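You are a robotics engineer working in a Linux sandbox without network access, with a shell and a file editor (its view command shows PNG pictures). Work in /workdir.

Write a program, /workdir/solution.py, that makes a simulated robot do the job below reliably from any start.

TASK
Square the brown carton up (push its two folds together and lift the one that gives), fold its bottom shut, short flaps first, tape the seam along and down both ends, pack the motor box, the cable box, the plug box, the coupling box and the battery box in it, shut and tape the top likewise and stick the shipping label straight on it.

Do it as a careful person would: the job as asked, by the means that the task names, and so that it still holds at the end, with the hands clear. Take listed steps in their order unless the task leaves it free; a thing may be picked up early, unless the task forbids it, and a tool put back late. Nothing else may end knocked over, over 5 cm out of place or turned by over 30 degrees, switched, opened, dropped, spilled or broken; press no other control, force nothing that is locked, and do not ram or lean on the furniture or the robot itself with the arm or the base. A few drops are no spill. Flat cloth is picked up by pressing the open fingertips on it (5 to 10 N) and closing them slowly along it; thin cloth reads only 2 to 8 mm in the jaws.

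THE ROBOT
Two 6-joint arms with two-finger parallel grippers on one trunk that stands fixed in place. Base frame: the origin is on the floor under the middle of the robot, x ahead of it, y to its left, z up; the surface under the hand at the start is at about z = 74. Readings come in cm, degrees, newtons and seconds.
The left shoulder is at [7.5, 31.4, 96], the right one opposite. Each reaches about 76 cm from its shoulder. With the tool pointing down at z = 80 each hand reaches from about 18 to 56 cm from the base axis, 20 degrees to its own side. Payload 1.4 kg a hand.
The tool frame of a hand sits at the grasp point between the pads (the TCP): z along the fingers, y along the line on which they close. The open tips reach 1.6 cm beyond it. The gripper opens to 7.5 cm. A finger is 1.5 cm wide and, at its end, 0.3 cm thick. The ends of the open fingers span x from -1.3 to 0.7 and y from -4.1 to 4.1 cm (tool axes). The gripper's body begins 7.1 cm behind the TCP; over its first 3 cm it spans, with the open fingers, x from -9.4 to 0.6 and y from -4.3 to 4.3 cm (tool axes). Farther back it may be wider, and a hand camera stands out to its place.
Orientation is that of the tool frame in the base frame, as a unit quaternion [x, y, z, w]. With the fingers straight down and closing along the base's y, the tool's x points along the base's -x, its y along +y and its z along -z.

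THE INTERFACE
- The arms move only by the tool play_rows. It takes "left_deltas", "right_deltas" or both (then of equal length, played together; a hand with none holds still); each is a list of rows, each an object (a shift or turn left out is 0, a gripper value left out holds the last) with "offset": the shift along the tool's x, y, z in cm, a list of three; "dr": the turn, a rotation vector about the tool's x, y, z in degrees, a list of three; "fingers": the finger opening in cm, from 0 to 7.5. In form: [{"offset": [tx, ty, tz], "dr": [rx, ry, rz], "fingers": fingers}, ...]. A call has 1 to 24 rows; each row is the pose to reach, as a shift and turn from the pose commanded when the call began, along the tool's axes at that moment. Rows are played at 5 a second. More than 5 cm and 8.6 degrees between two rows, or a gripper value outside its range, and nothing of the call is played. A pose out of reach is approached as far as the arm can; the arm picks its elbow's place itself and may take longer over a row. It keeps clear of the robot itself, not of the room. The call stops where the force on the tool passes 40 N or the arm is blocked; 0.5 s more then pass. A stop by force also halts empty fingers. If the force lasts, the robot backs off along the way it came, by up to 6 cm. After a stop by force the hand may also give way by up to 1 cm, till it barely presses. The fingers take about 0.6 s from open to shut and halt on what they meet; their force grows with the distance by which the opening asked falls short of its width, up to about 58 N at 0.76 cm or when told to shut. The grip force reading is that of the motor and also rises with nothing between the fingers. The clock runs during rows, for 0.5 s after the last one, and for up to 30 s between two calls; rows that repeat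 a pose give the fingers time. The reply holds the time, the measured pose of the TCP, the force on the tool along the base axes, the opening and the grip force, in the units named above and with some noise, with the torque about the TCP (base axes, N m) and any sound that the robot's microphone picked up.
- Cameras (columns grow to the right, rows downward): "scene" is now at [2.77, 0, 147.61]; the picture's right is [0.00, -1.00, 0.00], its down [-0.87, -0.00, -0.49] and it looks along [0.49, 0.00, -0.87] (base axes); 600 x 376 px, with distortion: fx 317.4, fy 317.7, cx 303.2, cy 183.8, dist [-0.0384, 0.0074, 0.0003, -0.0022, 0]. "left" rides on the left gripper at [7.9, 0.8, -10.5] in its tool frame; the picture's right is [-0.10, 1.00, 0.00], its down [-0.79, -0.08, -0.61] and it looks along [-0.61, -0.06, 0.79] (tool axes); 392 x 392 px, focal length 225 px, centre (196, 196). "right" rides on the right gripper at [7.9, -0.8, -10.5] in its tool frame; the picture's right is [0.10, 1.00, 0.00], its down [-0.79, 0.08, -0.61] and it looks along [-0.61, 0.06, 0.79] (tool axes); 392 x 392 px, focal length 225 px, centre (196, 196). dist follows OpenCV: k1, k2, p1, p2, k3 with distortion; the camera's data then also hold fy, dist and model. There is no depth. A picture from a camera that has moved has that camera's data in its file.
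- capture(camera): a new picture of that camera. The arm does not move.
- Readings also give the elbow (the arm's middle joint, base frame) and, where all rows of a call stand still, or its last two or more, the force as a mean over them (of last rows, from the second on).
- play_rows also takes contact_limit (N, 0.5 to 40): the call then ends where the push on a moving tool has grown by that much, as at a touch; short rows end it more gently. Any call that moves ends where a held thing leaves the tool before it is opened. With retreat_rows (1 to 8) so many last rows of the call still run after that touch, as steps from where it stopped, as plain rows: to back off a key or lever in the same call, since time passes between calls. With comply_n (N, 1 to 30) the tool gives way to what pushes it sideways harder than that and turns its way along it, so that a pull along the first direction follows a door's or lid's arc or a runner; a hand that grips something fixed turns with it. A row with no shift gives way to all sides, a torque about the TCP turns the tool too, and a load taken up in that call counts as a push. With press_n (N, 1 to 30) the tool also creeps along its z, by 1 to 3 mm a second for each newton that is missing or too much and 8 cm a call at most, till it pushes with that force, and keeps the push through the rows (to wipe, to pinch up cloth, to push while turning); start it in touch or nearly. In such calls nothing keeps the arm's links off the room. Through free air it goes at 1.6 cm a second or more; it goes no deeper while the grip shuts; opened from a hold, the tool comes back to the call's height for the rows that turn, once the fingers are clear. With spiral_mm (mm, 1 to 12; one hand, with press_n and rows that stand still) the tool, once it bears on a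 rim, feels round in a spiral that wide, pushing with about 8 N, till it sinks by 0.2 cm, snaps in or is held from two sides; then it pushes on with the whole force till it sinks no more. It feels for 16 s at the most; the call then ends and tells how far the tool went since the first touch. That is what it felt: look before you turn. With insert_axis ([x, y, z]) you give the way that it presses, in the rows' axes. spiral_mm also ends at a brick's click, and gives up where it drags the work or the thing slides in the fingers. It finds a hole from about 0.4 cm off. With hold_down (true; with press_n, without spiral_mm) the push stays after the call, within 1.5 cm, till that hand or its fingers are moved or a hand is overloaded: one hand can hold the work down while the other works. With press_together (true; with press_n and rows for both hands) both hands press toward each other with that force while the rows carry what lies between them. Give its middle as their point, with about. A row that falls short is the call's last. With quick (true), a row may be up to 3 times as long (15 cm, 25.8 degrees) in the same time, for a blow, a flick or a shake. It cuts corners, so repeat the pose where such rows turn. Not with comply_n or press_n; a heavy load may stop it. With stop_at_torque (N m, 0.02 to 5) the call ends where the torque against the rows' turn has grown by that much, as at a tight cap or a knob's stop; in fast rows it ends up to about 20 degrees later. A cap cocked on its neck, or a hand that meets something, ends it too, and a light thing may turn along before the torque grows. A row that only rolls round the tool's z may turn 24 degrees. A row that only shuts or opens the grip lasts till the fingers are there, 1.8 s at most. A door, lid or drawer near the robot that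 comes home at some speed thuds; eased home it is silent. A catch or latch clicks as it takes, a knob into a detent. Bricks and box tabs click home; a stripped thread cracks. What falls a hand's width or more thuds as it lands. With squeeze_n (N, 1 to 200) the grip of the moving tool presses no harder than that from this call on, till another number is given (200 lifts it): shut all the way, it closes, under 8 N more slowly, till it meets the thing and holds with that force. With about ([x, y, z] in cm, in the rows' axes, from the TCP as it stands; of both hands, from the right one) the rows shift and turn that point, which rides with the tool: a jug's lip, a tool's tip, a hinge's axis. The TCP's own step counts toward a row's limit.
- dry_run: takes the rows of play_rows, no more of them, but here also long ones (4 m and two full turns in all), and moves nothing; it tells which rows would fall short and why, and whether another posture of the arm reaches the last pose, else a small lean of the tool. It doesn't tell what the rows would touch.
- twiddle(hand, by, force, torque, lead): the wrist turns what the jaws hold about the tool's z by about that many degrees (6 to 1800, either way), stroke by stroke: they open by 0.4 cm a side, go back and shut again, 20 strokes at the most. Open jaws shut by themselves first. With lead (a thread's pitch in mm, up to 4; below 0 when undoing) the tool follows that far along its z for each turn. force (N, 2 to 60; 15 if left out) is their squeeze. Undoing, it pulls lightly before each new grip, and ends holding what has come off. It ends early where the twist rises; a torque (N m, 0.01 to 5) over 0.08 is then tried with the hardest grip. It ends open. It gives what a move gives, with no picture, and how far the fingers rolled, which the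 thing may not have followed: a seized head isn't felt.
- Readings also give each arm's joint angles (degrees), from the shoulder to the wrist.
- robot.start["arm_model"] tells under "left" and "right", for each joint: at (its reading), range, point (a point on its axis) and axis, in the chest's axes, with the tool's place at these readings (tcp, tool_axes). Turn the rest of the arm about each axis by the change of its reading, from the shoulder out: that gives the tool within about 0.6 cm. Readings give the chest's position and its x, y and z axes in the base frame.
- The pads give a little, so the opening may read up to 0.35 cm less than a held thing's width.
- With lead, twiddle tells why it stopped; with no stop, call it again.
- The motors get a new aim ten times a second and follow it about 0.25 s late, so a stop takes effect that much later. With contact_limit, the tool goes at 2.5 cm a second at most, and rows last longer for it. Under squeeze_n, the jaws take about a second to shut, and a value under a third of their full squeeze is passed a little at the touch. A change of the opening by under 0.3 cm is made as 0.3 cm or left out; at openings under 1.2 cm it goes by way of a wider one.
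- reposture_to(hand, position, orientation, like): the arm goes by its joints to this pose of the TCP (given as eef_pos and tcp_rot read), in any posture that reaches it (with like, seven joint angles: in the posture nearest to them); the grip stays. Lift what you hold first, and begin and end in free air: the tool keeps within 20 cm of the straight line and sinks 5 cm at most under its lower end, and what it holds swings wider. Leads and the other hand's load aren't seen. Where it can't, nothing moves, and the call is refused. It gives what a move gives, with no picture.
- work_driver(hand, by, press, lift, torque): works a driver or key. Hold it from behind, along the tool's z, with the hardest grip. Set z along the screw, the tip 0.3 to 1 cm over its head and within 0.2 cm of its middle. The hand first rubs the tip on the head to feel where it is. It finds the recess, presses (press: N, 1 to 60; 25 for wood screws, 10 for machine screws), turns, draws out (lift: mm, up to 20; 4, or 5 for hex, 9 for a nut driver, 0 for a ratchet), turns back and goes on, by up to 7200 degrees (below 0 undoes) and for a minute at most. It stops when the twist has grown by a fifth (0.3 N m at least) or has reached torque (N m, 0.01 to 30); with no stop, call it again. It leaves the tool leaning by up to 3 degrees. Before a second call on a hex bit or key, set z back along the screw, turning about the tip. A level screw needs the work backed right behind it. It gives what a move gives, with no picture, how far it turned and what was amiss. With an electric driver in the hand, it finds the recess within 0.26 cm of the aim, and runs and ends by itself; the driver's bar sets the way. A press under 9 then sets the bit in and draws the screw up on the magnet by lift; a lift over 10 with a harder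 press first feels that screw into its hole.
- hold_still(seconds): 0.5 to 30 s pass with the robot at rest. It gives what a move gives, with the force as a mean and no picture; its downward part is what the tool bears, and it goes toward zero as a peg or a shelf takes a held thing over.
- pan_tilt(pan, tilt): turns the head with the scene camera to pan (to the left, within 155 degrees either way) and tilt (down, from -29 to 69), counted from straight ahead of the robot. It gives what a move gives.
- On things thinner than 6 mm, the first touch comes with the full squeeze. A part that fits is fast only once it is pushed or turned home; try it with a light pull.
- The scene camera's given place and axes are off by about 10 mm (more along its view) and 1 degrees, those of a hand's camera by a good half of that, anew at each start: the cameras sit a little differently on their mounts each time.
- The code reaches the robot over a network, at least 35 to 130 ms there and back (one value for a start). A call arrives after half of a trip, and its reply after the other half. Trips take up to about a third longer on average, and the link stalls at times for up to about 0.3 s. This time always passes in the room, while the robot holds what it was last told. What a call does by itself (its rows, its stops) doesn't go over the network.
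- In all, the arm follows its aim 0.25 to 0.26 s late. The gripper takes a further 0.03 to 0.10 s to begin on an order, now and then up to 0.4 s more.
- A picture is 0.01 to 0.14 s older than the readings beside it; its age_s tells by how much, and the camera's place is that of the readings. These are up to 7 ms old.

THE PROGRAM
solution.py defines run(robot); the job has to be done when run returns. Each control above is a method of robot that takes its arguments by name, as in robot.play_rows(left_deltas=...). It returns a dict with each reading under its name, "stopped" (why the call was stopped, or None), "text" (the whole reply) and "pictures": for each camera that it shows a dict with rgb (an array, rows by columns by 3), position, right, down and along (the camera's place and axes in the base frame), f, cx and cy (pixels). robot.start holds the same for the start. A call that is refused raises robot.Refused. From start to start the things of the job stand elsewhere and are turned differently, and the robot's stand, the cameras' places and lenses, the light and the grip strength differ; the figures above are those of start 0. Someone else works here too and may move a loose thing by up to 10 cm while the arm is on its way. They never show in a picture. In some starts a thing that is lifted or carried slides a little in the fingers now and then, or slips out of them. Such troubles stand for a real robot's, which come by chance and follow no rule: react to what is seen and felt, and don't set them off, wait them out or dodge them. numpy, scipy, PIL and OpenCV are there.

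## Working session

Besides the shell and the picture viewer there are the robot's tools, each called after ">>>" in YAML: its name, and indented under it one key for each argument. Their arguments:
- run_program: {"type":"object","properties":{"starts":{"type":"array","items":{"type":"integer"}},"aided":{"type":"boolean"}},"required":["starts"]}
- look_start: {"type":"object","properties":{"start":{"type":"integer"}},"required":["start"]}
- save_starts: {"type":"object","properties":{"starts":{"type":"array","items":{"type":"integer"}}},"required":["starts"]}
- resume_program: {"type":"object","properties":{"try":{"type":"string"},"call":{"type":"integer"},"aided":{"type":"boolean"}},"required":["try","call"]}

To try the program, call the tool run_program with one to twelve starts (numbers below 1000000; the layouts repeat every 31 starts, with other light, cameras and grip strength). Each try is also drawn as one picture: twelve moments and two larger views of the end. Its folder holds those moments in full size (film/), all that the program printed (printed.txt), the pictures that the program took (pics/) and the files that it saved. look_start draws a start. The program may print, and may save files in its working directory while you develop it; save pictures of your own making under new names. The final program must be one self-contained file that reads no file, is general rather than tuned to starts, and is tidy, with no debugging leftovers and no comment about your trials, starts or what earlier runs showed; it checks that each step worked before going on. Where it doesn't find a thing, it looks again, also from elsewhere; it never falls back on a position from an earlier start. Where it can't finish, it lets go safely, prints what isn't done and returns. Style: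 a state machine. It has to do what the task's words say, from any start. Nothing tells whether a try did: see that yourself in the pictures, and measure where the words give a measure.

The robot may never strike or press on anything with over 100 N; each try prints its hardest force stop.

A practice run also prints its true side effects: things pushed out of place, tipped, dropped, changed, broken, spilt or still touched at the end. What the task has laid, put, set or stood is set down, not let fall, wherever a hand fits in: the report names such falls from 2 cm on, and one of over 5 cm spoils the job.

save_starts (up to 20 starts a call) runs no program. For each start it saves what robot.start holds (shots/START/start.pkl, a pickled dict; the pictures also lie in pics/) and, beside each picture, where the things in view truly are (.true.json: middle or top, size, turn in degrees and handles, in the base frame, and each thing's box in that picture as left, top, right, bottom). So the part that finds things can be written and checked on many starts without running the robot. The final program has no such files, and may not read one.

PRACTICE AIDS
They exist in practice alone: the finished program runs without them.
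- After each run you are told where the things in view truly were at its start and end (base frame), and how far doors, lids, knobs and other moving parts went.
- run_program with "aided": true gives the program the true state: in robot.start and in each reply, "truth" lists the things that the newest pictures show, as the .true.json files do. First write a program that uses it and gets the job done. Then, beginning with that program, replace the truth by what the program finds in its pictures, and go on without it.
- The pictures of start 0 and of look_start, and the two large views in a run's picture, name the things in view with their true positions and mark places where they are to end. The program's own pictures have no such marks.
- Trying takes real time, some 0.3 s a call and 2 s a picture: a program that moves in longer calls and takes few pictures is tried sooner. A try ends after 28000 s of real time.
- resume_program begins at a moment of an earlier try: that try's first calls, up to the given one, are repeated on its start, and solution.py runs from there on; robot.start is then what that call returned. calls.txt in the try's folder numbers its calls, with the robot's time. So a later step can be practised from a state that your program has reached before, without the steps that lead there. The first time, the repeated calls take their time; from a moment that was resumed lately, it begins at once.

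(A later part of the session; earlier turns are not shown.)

View /workdir/view/a.png

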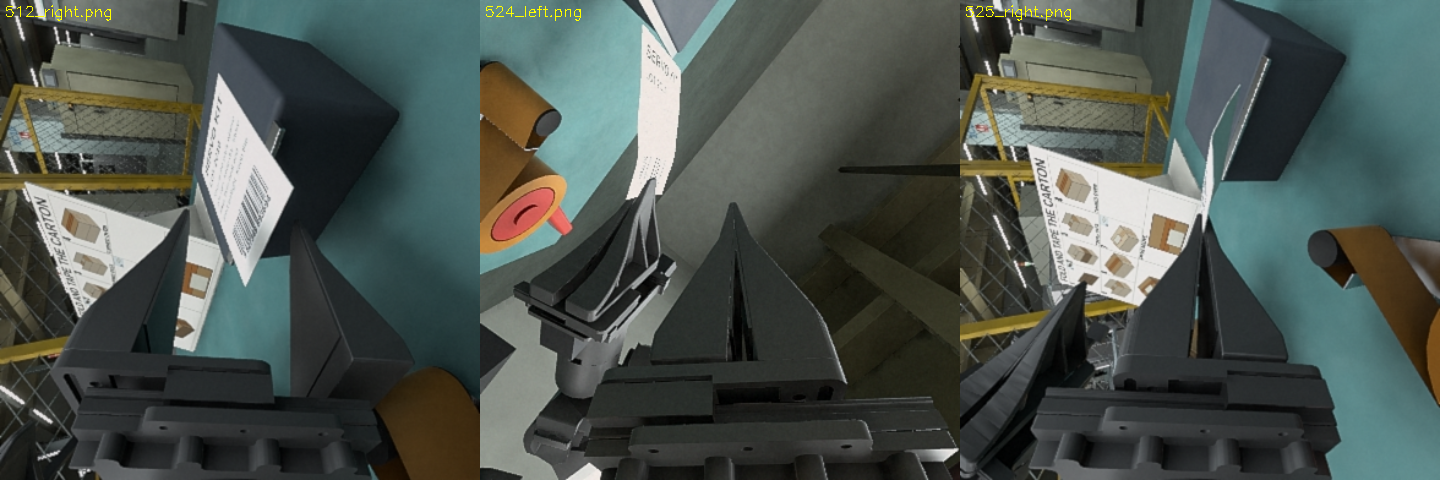

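```bash
cd /workdir; ls; wc -l src/*.py exp/*.py
```

```text
an1.py
exp
lastpics.py
layouts.py
mk.sh
mock.py
montage.py
pics
runs
s10.py
s11.py
s2.py
s3.py
s4.py
s5.py
s6.py
s7.py
s8.py
s9.py
search1.py
shots
solution.py
src
start0
tools.py
view
  149 src/dev.py
  150 src/kin.py
  102 src/plan.py
  206 src/rig.py
   18 exp/e1.py
   16 exp/e10.py
   25 exp/e11.py
   13 exp/e12.py
   16 exp/e13.py
    8 exp/e14.py
   12 exp/e15.py
   14 exp/e16.py
   18 exp/e17.py
   13 exp/e18.py
   20 exp/e19.py
   23 exp/e2.py
   17 exp/e20.py
   20 exp/e21.py
    7 exp/e22.py
    3 exp/e23.py
   15 exp/e24.py
   29 exp/e25.py
   25 exp/e26.py
   15 exp/e27.py
   24 exp/e28.py
    3 exp/e29.py
   26 exp/e3.py
    5 exp/e30.py
   12 exp/e31.py
   18 exp/e4.py
    6 exp/e5.py
   21 exp/e6.py
   19 exp/e7.py
   15 exp/e8.py
   12 exp/e9.py
   58 exp/pk.py
  134 exp/sq.py
   27 exp/ta.py
   19 exp/tp.py
 1333 total
```

```bash
cd /workdir; cat src/kin.py src/plan.py src/rig.py
```

```text
import math
import numpy as np
import cv2
from scipy.spatial.transform import Rotation as Rot
from scipy.optimize import least_squares

X, Y, Z = np.eye(3)
HANDS = ("left", "right")
OTHER = {"left": "right", "right": "left"}
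SIDE = {"left": 1, "right": -1}
TABLE = 74.0


class Trouble(Exception):
    """A step did not come out as it should."""


def sin(deg):
    return np.sin(np.radians(deg))


def cos(deg):
    return np.cos(np.radians(deg))


def vec(*a):
    return np.array(a, float)


def unit(v):
    v = np.asarray(v, float)
    return v / (np.linalg.norm(v) + 1e-12)


def turn(axis, deg):
    """Rotation matrix about an axis."""
    return cv2.Rodrigues(unit(axis) * math.radians(deg))[0]


def rotvec(R):
    """Rotation vector of a matrix, in degrees."""
    return Rot.from_matrix(R).as_rotvec(degrees=True)


def pose(p, R=np.eye(3)):
    T = np.eye(4)
    T[:3, :3], T[:3, 3] = R, p
    return T


def inv(T):
    return pose(-T[:3, :3].T @ T[:3, 3], T[:3, :3].T)


def apply(T, p):
    return np.asarray(p, float) @ T[:3, :3].T + T[:3, 3]


def tool(along, cam):
    """Tool axes with the fingers along `along` and the camera's side toward `cam`."""
    z = unit(along)
    x = unit(np.asarray(cam, float) - z * np.dot(cam, z))
    return np.column_stack([x, np.cross(z, x), z])


def blend(A, B, t):
    w = rotvec(A[:3, :3].T @ B[:3, :3])
    return pose(A[:3, 3] * (1 - t) + B[:3, 3] * t, A[:3, :3] @ turn(w, np.linalg.norm(w) * t))


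def gap(A, B):
    """Distance (cm) and angle (degrees) between two poses."""
    return np.linalg.norm(A[:3, 3] - B[:3, 3]), np.linalg.norm(rotvec(A[:3, :3].T @ B[:3, :3]))


class Arm:
    """Closed-form kinematics of one arm, measured from the robot's own arm model.

    Angles: base yaw, shoulder, elbow, wrist pitch, wrist yaw, wrist roll."""
    USED = [0, 1, 3, 4, 5, 6]

    def __init__(self, model, chest):
        at, point, axis = (np.array(model[k], float)[self.USED] for k in ("at", "point", "axis"))
        self.lo, self.hi = np.array(model["range"], float)[self.USED].T
        self.sign = np.sign(axis[0, 2])
        self.base = vec(*point[0, :2], point[1, 2]) + chest
        self.offset = np.linalg.norm((point[1] - point[0])[:2])
        self.upper = np.linalg.norm(point[2] - point[1])
        self.fore = np.linalg.norm(point[3] - point[2])
        self.bend = math.degrees(math.acos((point[2] - point[1]) @ (point[3] - point[2]) / self.upper / self.fore)) - at[2]
        link = np.cross(axis[3], axis[4]) * self.sign
        self.neck = abs((point[4] - point[3]) @ link)
        wrist = point[4] - axis[4] * ((point[4] - point[3]) @ axis[4])
        self.wrist = np.array(model["tool_axes"], float) @ (wrist - model["tcp"])

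    def joints(self, q):
        """Places of the shoulder, the elbow, the wrist's pitch joint and its centre."""
        yaw = math.radians(self.sign * q[0])
        out = vec(math.cos(yaw), math.sin(yaw), 0)
        points = [self.base + out * self.offset]
        for length, deg in ((self.upper, q[1]), (self.fore, q[1] + q[2] + self.bend), (self.neck, q[1] + q[2] + q[3])):
            points.append(points[-1] + length * (math.sin(math.radians(deg)) * out + math.cos(math.radians(deg)) * Z))
        return np.array(points)

    def fk(self, q):
        R = (turn(Z, self.sign * q[0]) @ turn(Y, q[1] + q[2] + q[3])
             @ turn(X, self.sign * (q[4] - 90)) @ turn(Z, self.sign * q[5]))
        return pose(self.joints(q)[3] - R @ self.wrist, R)

    def frames(self, Q):
        """For many sets of angles at once: the places of the joints and of the wrist's motor, the TCP and the tool's axes."""
        yaw = np.radians(self.sign * Q[:, 0])
        out = np.column_stack([np.cos(yaw), np.sin(yaw), 0 * yaw])
        pitch = np.radians(np.cumsum(Q[:, 1:4], 1) + (0, self.bend, 0))[..., None]
        links = (np.sin(pitch) * out[:, None] + np.cos(pitch) * Z) * vec(self.upper, self.fore, self.neck)[:, None]
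        points = self.base + np.cumsum(np.concatenate([out[:, None] * self.offset, links], 1), 1)
        motor = points[:, 3] + 6.8 * (np.sin(pitch[:, 2]) * Z - np.cos(pitch[:, 2]) * out)
        R = (Rot.from_euler("ZYX", np.column_stack([yaw, pitch[:, 2, 0], np.radians(self.sign * (Q[:, 4] - 90))]))
             * Rot.from_rotvec(np.radians(self.sign * Q[:, 5:]) * Z)).as_matrix()
        return np.concatenate([points, motor[:, None]], 1), points[:, 3] - R @ self.wrist, R

    def torques(self, q, point, force):
        """Joint torques (N m) with which the arm puts this force on a point that rides with the tool."""
        shoulder, elbow, pitch, centre = self.joints(q)
        R = turn(Z, self.sign * q[0])
        axes = [self.sign * Z] + [R[:, 1]] * 3 + [self.sign * R @ turn(Y, q[1] + q[2] + q[3])[:, 0], self.sign * self.fk(q)[:3, 2]]
        arms = point - np.array([self.base, shoulder, elbow, pitch, centre, centre])
        return (np.cross(arms, force) * axes).sum(1) / 100

    def ik(self, T):
        """Joint angles for the pose T and their least distance to a limit (degrees; below 0 out of reach)."""
        R = T[:3, :3]
        w = T[:3, 3] + R @ self.wrist - self.base
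        yaw = math.atan2(w[1], w[0])
        c, s = math.cos(yaw), math.sin(yaw)
        M = np.array([[c, s, 0], [-s, c, 0], [0, 0, 1]]) @ R
        pitch = math.atan2(M[0, 2], M[2, 2])
        if pitch < -0.5:
            pitch += 2 * math.pi
        swing = -math.asin(max(-1.0, min(1.0, M[1, 2])))
        roll = math.atan2(M[1, 0], M[1, 1])
        r = math.hypot(w[0], w[1]) - self.offset - self.neck * math.sin(pitch)
        h = w[2] - self.neck * math.cos(pitch)
        cos = (r * r + h * h - self.upper ** 2 - self.fore ** 2) / (2 * self.upper * self.fore)
        elbow = math.acos(max(-1.0, min(1.0, cos)))
        shoulder = math.atan2(r, h) - math.atan2(self.fore * math.sin(elbow), self.upper + self.fore * math.cos(elbow))
        q = np.degrees([self.sign * yaw, shoulder, elbow, pitch - shoulder - elbow, self.sign * swing, self.sign * roll])
        q += (0, 0, -self.bend, self.bend, 90, 0)
        stretch = math.degrees(elbow) - 12 if cos <= 1 else -12 - 200 * (cos - 1)
        return q, min((q - self.lo).min(), (self.hi - q).min(), stretch)


def block(T, size):
    return T, np.asarray(size, float) / 2


def hand_balls(opening):
    """Balls (x, y, z, radius; tool axes) that cover the fingers, the gripper's body and the camera."""
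    w = opening / 2
    fingers = [(-0.3, w + 0.1, 1.1, 0.55), (-0.6, w + 0.3, -0.2, 0.9), (-1.5, w + 0.4, -2.2, 1.4), (-3.0, w + 0.2, -4.9, 2.2),
               (-1.7, 2.0, -9.1, 2.7), (-7.1, 2.0, -9.1, 2.7)]
    return np.array([(x, s * y, z, r) for x, y, z, r in fingers for s in (1, -1)]
                    + [(-4.4, 0, -12.5, 3.3), (-4.4, 0, -16.6, 3.8), (3.2, 0, -12.3, 1.8), (8.1, 0, -11.2, 2.7)])


class Room:
    """What the arms must keep clear of, as blocks, and ways around it."""
    LINKS = [(0, 0.45, 4.5), (0, 0.7, 4.5), (0, 0.95, 5.5), (1, 0.2, 6.0), (1, 0.45, 5.0), (1, 0.7, 4.5), (1, 1.0, 4.5), (2, 0.5, 3.5),
             (3, 0.5, 3.3), (3, 1.0, 3.7)]
    WEIGHT = vec(1, 1, 0.8, 0.45, 0.4, 0.25)
    MARGIN = 4.0

    def __init__(self, arms):
        self.arm = arms
        self.things = {"table": [block(pose((60, 0, TABLE - 10)), (200, 240, 20))],
                       "trunk": [block(pose((4, 0, 82)), (26, 86, 14)), block(pose((-5, 0, 120)), (10, 10, 70))]}
        self.held = {h: np.zeros((0, 4)) for h in HANDS}
        self.random = np.random.default_rng(0)

    def balls(self, hand, Q, opening):
        points, tcp, R = self.arm[hand].frames(np.atleast_2d(Q))
        own = np.vstack([hand_balls(opening), self.held[hand]])
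        links = np.stack([points[:, i] * (1 - t) + points[:, i + 1] * t for i, t, _ in self.LINKS], 1)
        return (np.concatenate([tcp[:, None] + np.einsum("nij,sj->nsi", R, own[:, :3]), links], 1),
                np.concatenate([own[:, 3], [r for _, _, r in self.LINKS]]))

    def gauge(self, hand, opening, other=None, skip=()):
        """A function that gives, for many sets of angles, the gap from each ball to each thing.

        other holds the balls of the other arm."""
        blocks = [b for name, parts in self.things.items() if name not in skip for b in parts]
        back = np.array([inv(T) for T, _ in blocks])
        half = np.array([size for _, size in blocks])

        def gaps(Q):
            centres, radii = self.balls(hand, Q, opening)
            d = np.abs(np.einsum("bij,nsj->nsbi", back[:, :3, :3], centres) + back[:, :3, 3]) - half
            d = np.linalg.norm(np.maximum(d, 0), axis=-1) + np.minimum(d.max(-1), 0)
            if other is not None:
                apart = np.linalg.norm(centres[:, :, None] - other[0][:, None], axis=-1) - other[1]
                d = np.concatenate([d, apart.min(-1, keepdims=True)], -1)
            return d - radii[:, None]
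        return gaps

    def line(self, a, b, step=2.0):
        return np.linspace(a, b, 2 + int(np.abs((b - a) * self.WEIGHT).sum() / step))

    def way(self, hand, begin, end, gaps):
        """Corners of a clear way between two sets of angles; only near its ends may it be as close as they are."""
        arm = self.arm[hand]
        ends = np.array([begin, end])
        near = gaps(ends)
        for margin in (self.MARGIN, 2.5, 1.2):
            def clear(a, b):
                Q = self.line(a, b)
                far = np.abs((Q[:, None] - ends) * self.WEIGHT).sum(-1)[..., None, None]
                return (gaps(Q) >= np.minimum((near - 0.4 + 0.05 * far).min(1), margin)).all()
            path = [begin, end] if clear(begin, end) else self.search(arm, begin, end, clear)
            if path:
                return self.shorten(path, clear)
        raise Trouble("no clear way for the %s arm" % hand)

    def search(self, arm, begin, end, clear):
        """Grow a tree of clear steps from either end till they meet."""
        trees = [[[begin]], [[end]]]
        low, high = np.maximum(arm.lo + 6, (-90, -50, 20, -90, 20, -120)), np.minimum(arm.hi - 6, (90, 70, 160, 90, 160, 120))

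        def nearest(tree, q):
            return tree[int(np.argmin(np.abs((np.array([p[-1] for p in tree]) - q) * self.WEIGHT).sum(1)))]
        for i in range(1500):
            own, other = trees[i % 2], trees[1 - i % 2]
            if i % 4 < 2:
                aim = self.random.uniform(low, high)
            else:
                aim = np.clip(own[self.random.integers(len(own))][-1] + self.random.normal(0, 8, 6) / self.WEIGHT, arm.lo + 3, arm.hi - 3)
            branch = nearest(own, aim)
            q = branch[-1] + (aim - branch[-1]) * min(1, 35 / np.abs((aim - branch[-1]) * self.WEIGHT).sum())
            if clear(branch[-1], q):
                own.append(branch + [q])
                rest = nearest(other, q)
                if clear(q, rest[-1]):
                    path = own[-1] + rest[::-1]
                    return path[::-1] if i % 2 else path
        return None

    def shorten(self, path, clear):
        for _ in range(60 if len(path) > 2 else 0):
            s, t = np.sort(self.random.uniform(-0.3, len(path) - 0.7, 2).clip(0, len(path) - 1 - 1e-9))
            a, b = (path[int(u)] + (path[int(u) + 1] - path[int(u)]) * (u % 1) for u in (s, t))
            if int(s) != int(t) and clear(a, b):
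                path = path[:int(s) + 1] + [a, b] + path[int(t) + 1:]
        return path


class Camera:
    """One picture with its pinhole model."""

    def __init__(self, pic):
        self.rgb = np.ascontiguousarray(pic["rgb"])
        u, _, vt = np.linalg.svd(np.column_stack([pic["right"], pic["down"], pic["along"]]))
        self.T = pose(pic["position"], u @ vt)
        self.f = vec(pic["f"], pic.get("fy", pic["f"]))
        self.c = vec(pic["cx"], pic["cy"]) - 0.5
        self.dist = np.array(pic.get("dist", np.zeros(5)), float)

    def project(self, p):
        q = (np.asarray(p, float) - self.T[:3, 3]) @ self.T[:3, :3]
        depth = np.maximum(q[..., 2], 0.5)
        x, y = q[..., 0] / depth, q[..., 1] / depth
        k1, k2, p1, p2, k3 = self.dist
        r2 = np.minimum(x * x + y * y, 4.0)
        k = 1 + r2 * (k1 + r2 * (k2 + r2 * k3))
        return np.stack([x * k + 2 * p1 * x * y + p2 * (r2 + 2 * x * x),
                         y * k + p1 * (r2 + 2 * y * y) + 2 * p2 * x * y], -1) * self.f + self.c

    def ray(self, px):
        px = np.asarray(px, float)
        K = np.array([[self.f[0], 0, self.c[0]], [0, self.f[1], self.c[1]], [0, 0, 1]])
        xy = cv2.undistortPoints(px.reshape(-1, 1, 2), K, self.dist).reshape(px.shape)
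        return np.concatenate([xy, np.ones(px.shape[:-1] + (1,))], -1) @ self.T[:3, :3].T

    def on_level(self, px, z):
        d = self.ray(px)
        return self.T[:3, 3] + d * ((z - self.T[2, 3]) / d[..., 2:3])


TIP = vec(-0.3, 0, 1.6)
NONE = np.zeros(3)


def tip(p, R):
    """The tool's pose with its fingertips at p."""
    return pose(np.asarray(p, float) - R @ TIP, R)


class Rig:
    """The robot's arms, driven by poses in the base frame.

    The joints are soft, so each command leads its goal by what friction, the load and the wanted push will take."""
    STIFFNESS = np.radians([80, 80, 80, 10, 10, 10])
    FRICTION = vec(0.25, 1.25, 1.05, 1.05, 1.05, 1.0)
    SAG = vec(0, 0.15, 0.25, 0, 0, 0)

    def __init__(self, robot):
        self.robot = robot
        start = robot.start
        chest = np.array(start["chest position"], float)
        self.arm = {h: Arm(start["arm_model"][h], chest) for h in HANDS}
        self.room = Room(self.arm)
        self.now, self.force, self.opening = {}, {}, {}
        self.read(start)
        self.goal, self.sent = dict(self.now), dict(self.now)
        self.slack = {h: np.zeros(6) for h in HANDS}
        self.trim = {h: np.zeros(6) for h in HANDS}
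        self.push = {h: NONE for h in HANDS}
        self.point = {h: TIP for h in HANDS}
        self.load = {h: (0.0, NONE) for h in HANDS}

    def read(self, reply):
        self.reply = reply
        for h in HANDS:
            if h + "_eef_pos" in reply:
                self.now[h] = pose(reply[h + "_eef_pos"], Rot.from_quat(reply[h + "_tcp_rot"]).as_matrix())
                self.force[h] = np.array(reply.get(h + "_mean force", reply[h + "_force"]), float)
                self.opening[h] = reply[h + "_opening"]
                self.time = reply["time_s"]
        return reply

    def angles(self, hand, T=None):
        return self.arm[hand].ik(self.now[hand] if T is None else T)[0]

    def tip(self, hand):
        return apply(self.now[hand], self.point[hand])

    def lead(self, hand, q, push):
        """The joint command that holds the arm at q while it pushes with this force."""
        arm = self.arm[hand]
        T = arm.fk(q)
        weight, centre = self.load[hand]
        torque = arm.torques(q, apply(T, self.point[hand]), push) + arm.torques(q, apply(T, centre), weight * Z)
        return np.clip(q + torque / self.STIFFNESS + self.FRICTION * self.slack[hand] - self.SAG + self.trim[hand],
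                       arm.lo + 0.5, arm.hi - 0.5)

    def play(self, commands, fingers=None, **options):
        """Send joint commands as rows, with rows put between where a step is too long; False if stopped."""
        rows = {h: [] for h in commands}
        last = {h: self.angles(h, self.sent[h]) for h in commands}
        for i in range(len(next(iter(commands.values())))):
            gaps = [gap(self.arm[h].fk(last[h]), self.arm[h].fk(commands[h][i])) for h in commands]
            n = max(1, math.ceil(max(max(d / 4.6, a / 8.0) for d, a in gaps)))
            for h in commands:
                rows[h] += [self.arm[h].fk(last[h] + (commands[h][i] - last[h]) * (k + 1) / n) for k in range(n)]
                last[h] = commands[h][i]
        for i in range(0, len(next(iter(rows.values()))), 24):
            args = {}
            for h, path in rows.items():
                steps = [inv(self.sent[h]) @ T for T in path[i:i + 24]]
                grip = {"fingers": float(fingers[h])} if fingers and h in fingers else {}
                args[h + "_deltas"] = [dict(grip, offset=D[:3, 3].tolist(), dr=rotvec(D[:3, :3]).tolist()) for D in steps]
                self.sent[h] = path[i:i + 24][-1]
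            reply = self.read(self.robot.play_rows(**args, **options))
            short = [k for k in reply if "out of reach" in k]
            if short or reply["stopped"]:
                print("   !", reply["stopped"], short)
                for h in rows:
                    self.sent[h] = self.goal[h] = self.now[h]
                    self.slack[h], self.push[h] = np.zeros(6), NONE
                return False
        return True

    def run(self, angles, pushes=None, fingers=None, **options):
        """Lead the arms through these joint angles, one row each."""
        commands = {h: [] for h in angles}
        for h, path in angles.items():
            before = self.angles(h, self.goal[h])
            for i, q in enumerate(path):
                self.slack[h] = np.clip(self.slack[h] + (q - before) / 0.25, -1, 1)
                if pushes and h in pushes:
                    self.push[h] = pushes[h][i]
                commands[h].append(self.lead(h, q, self.push[h]))
                before = q
            self.goal[h] = self.arm[h].fk(before)
        return self.play(commands, fingers, **options)

    def solve(self, hand, T):
        q, margin = self.arm[hand].ik(T)
        if margin < -1:
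            raise Trouble("the %s hand cannot reach %s" % (hand, T[:3, 3].round()))
        return q

    def follow(self, paths, step=3.0, deg=6.0, push=None, fingers=None, **options):
        """Go straight through way poses, the hands in time with each other. push gives a force for each pose."""
        angles, pushes = {h: [] for h in paths}, {h: [] for h in paths}
        last = {h: (self.goal[h], self.push[h]) for h in paths}
        for i in range(len(next(iter(paths.values())))):
            ends = {h: (paths[h][i], np.broadcast_to(push[h], (len(paths[h]), 3))[i] if push and h in push else last[h][1])
                    for h in paths}
            sizes = [(*gap(last[h][0], ends[h][0]), np.linalg.norm(ends[h][1] - last[h][1])) for h in paths]
            n = max(1, math.ceil(max(max(d / step, a / deg, f / 3) for d, a, f in sizes) - 1e-6))
            for h in paths:
                for t in np.arange(1, n + 1) / n:
                    angles[h].append(self.solve(h, blend(last[h][0], ends[h][0], t)))
                    pushes[h].append(last[h][1] * (1 - t) + ends[h][1] * t)
            last = ends
        return self.run(angles, pushes, fingers, **options)

    def gauge(self, hand, opening=None, skip=(), alone=False):
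        other = OTHER[hand]
        balls = None if alone else self.room.balls(other, self.angles(other, self.goal[other]), self.opening[other])
        return self.room.gauge(hand, self.opening[hand] if opening is None else opening, balls, skip)

    def travel(self, goals, fingers=None):
        """Bring the hands to these poses or joint angles by clear ways, together where they keep apart."""
        goals = {h: g if g.ndim == 1 else self.solve(h, g) for h, g in goals.items()}
        rows = {}
        for h, q in goals.items():
            gaps = self.gauge(h, max(self.opening[h], (fingers or {}).get(h, 0)), alone=len(goals) == 2)
            rows[h] = self.pace(h, self.room.way(h, self.angles(h, self.goal[h]), q, gaps))
        if len(rows) == 2:
            n = max(len(r) for r in rows.values())
            rows = {h: np.vstack([r] + [r[-1]] * (n - len(r))) for h, r in rows.items()}
            apart = self.room.gauge("left", 7.5, self.room.balls("right", rows["right"], 7.5))(rows["left"])[..., -1].min(1)
            if apart.min() < min(4, apart[0] - 0.5, apart[-1] - 0.5):
                ahead = self.room.balls("right", goals["right"], 7.5)
                wait = self.room.gauge("left", 7.5, ahead)(rows["left"][0])[..., -1].min() < 4
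                return all([self.travel({h: goals[h]}, fingers) for h in (HANDS if wait else HANDS[::-1])])
        return self.run(rows, fingers=fingers)

    def pace(self, hand, corners):
        """Rows along a way that start and stop gently."""
        Q = np.vstack([corners[0]] + [self.room.line(a, b, 1.0)[1:] for a, b in zip(corners, corners[1:])])
        _, tcp, R = self.arm[hand].frames(Q)
        turned = np.degrees(Rot.from_matrix(R[:-1].transpose(0, 2, 1) @ R[1:]).magnitude())
        along = np.append(0, np.cumsum(np.maximum(np.linalg.norm(np.diff(tcp, axis=0), axis=1) / 3.8, turned / 6.5) + 1e-6))
        n = math.ceil(along[-1]) + 2
        speed = np.minimum(np.minimum(np.arange(n) + 1, n - np.arange(n)) / 3, 1)
        return np.column_stack([np.interp(np.cumsum(speed) / speed.sum() * along[-1], along, q) for q in Q.T])

    def settle(self, hands, rounds=1):
        """In free air, take out what is left between the goal and the pose reached."""
        for _ in range(rounds):
            commands = {}
            for h in hands:
                q = self.angles(h, self.goal[h])
                error = q - self.angles(h)
                back = (error * self.slack[h] < 0) & (np.abs(error) > 0.3)
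                self.trim[h] = self.trim[h] + np.where(back | (error * self.slack[h] >= 0), error, 0) * 0.8
                self.slack[h] = np.where(back, -np.sign(self.slack[h]), self.slack[h])
                commands[h] = [self.lead(h, q, self.push[h])] * 2
            self.play(commands)

    def grip(self, fingers, rows=2, **options):
        return self.play({h: [self.angles(h, self.sent[h])] * rows for h in fingers}, fingers, **options)

    def capture(self, name):
        reply = self.robot.capture(camera=name)
        self.truth = {t["name"]: t for t in reply.get("truth", [])}
        return Camera(reply["pictures"][name])
```

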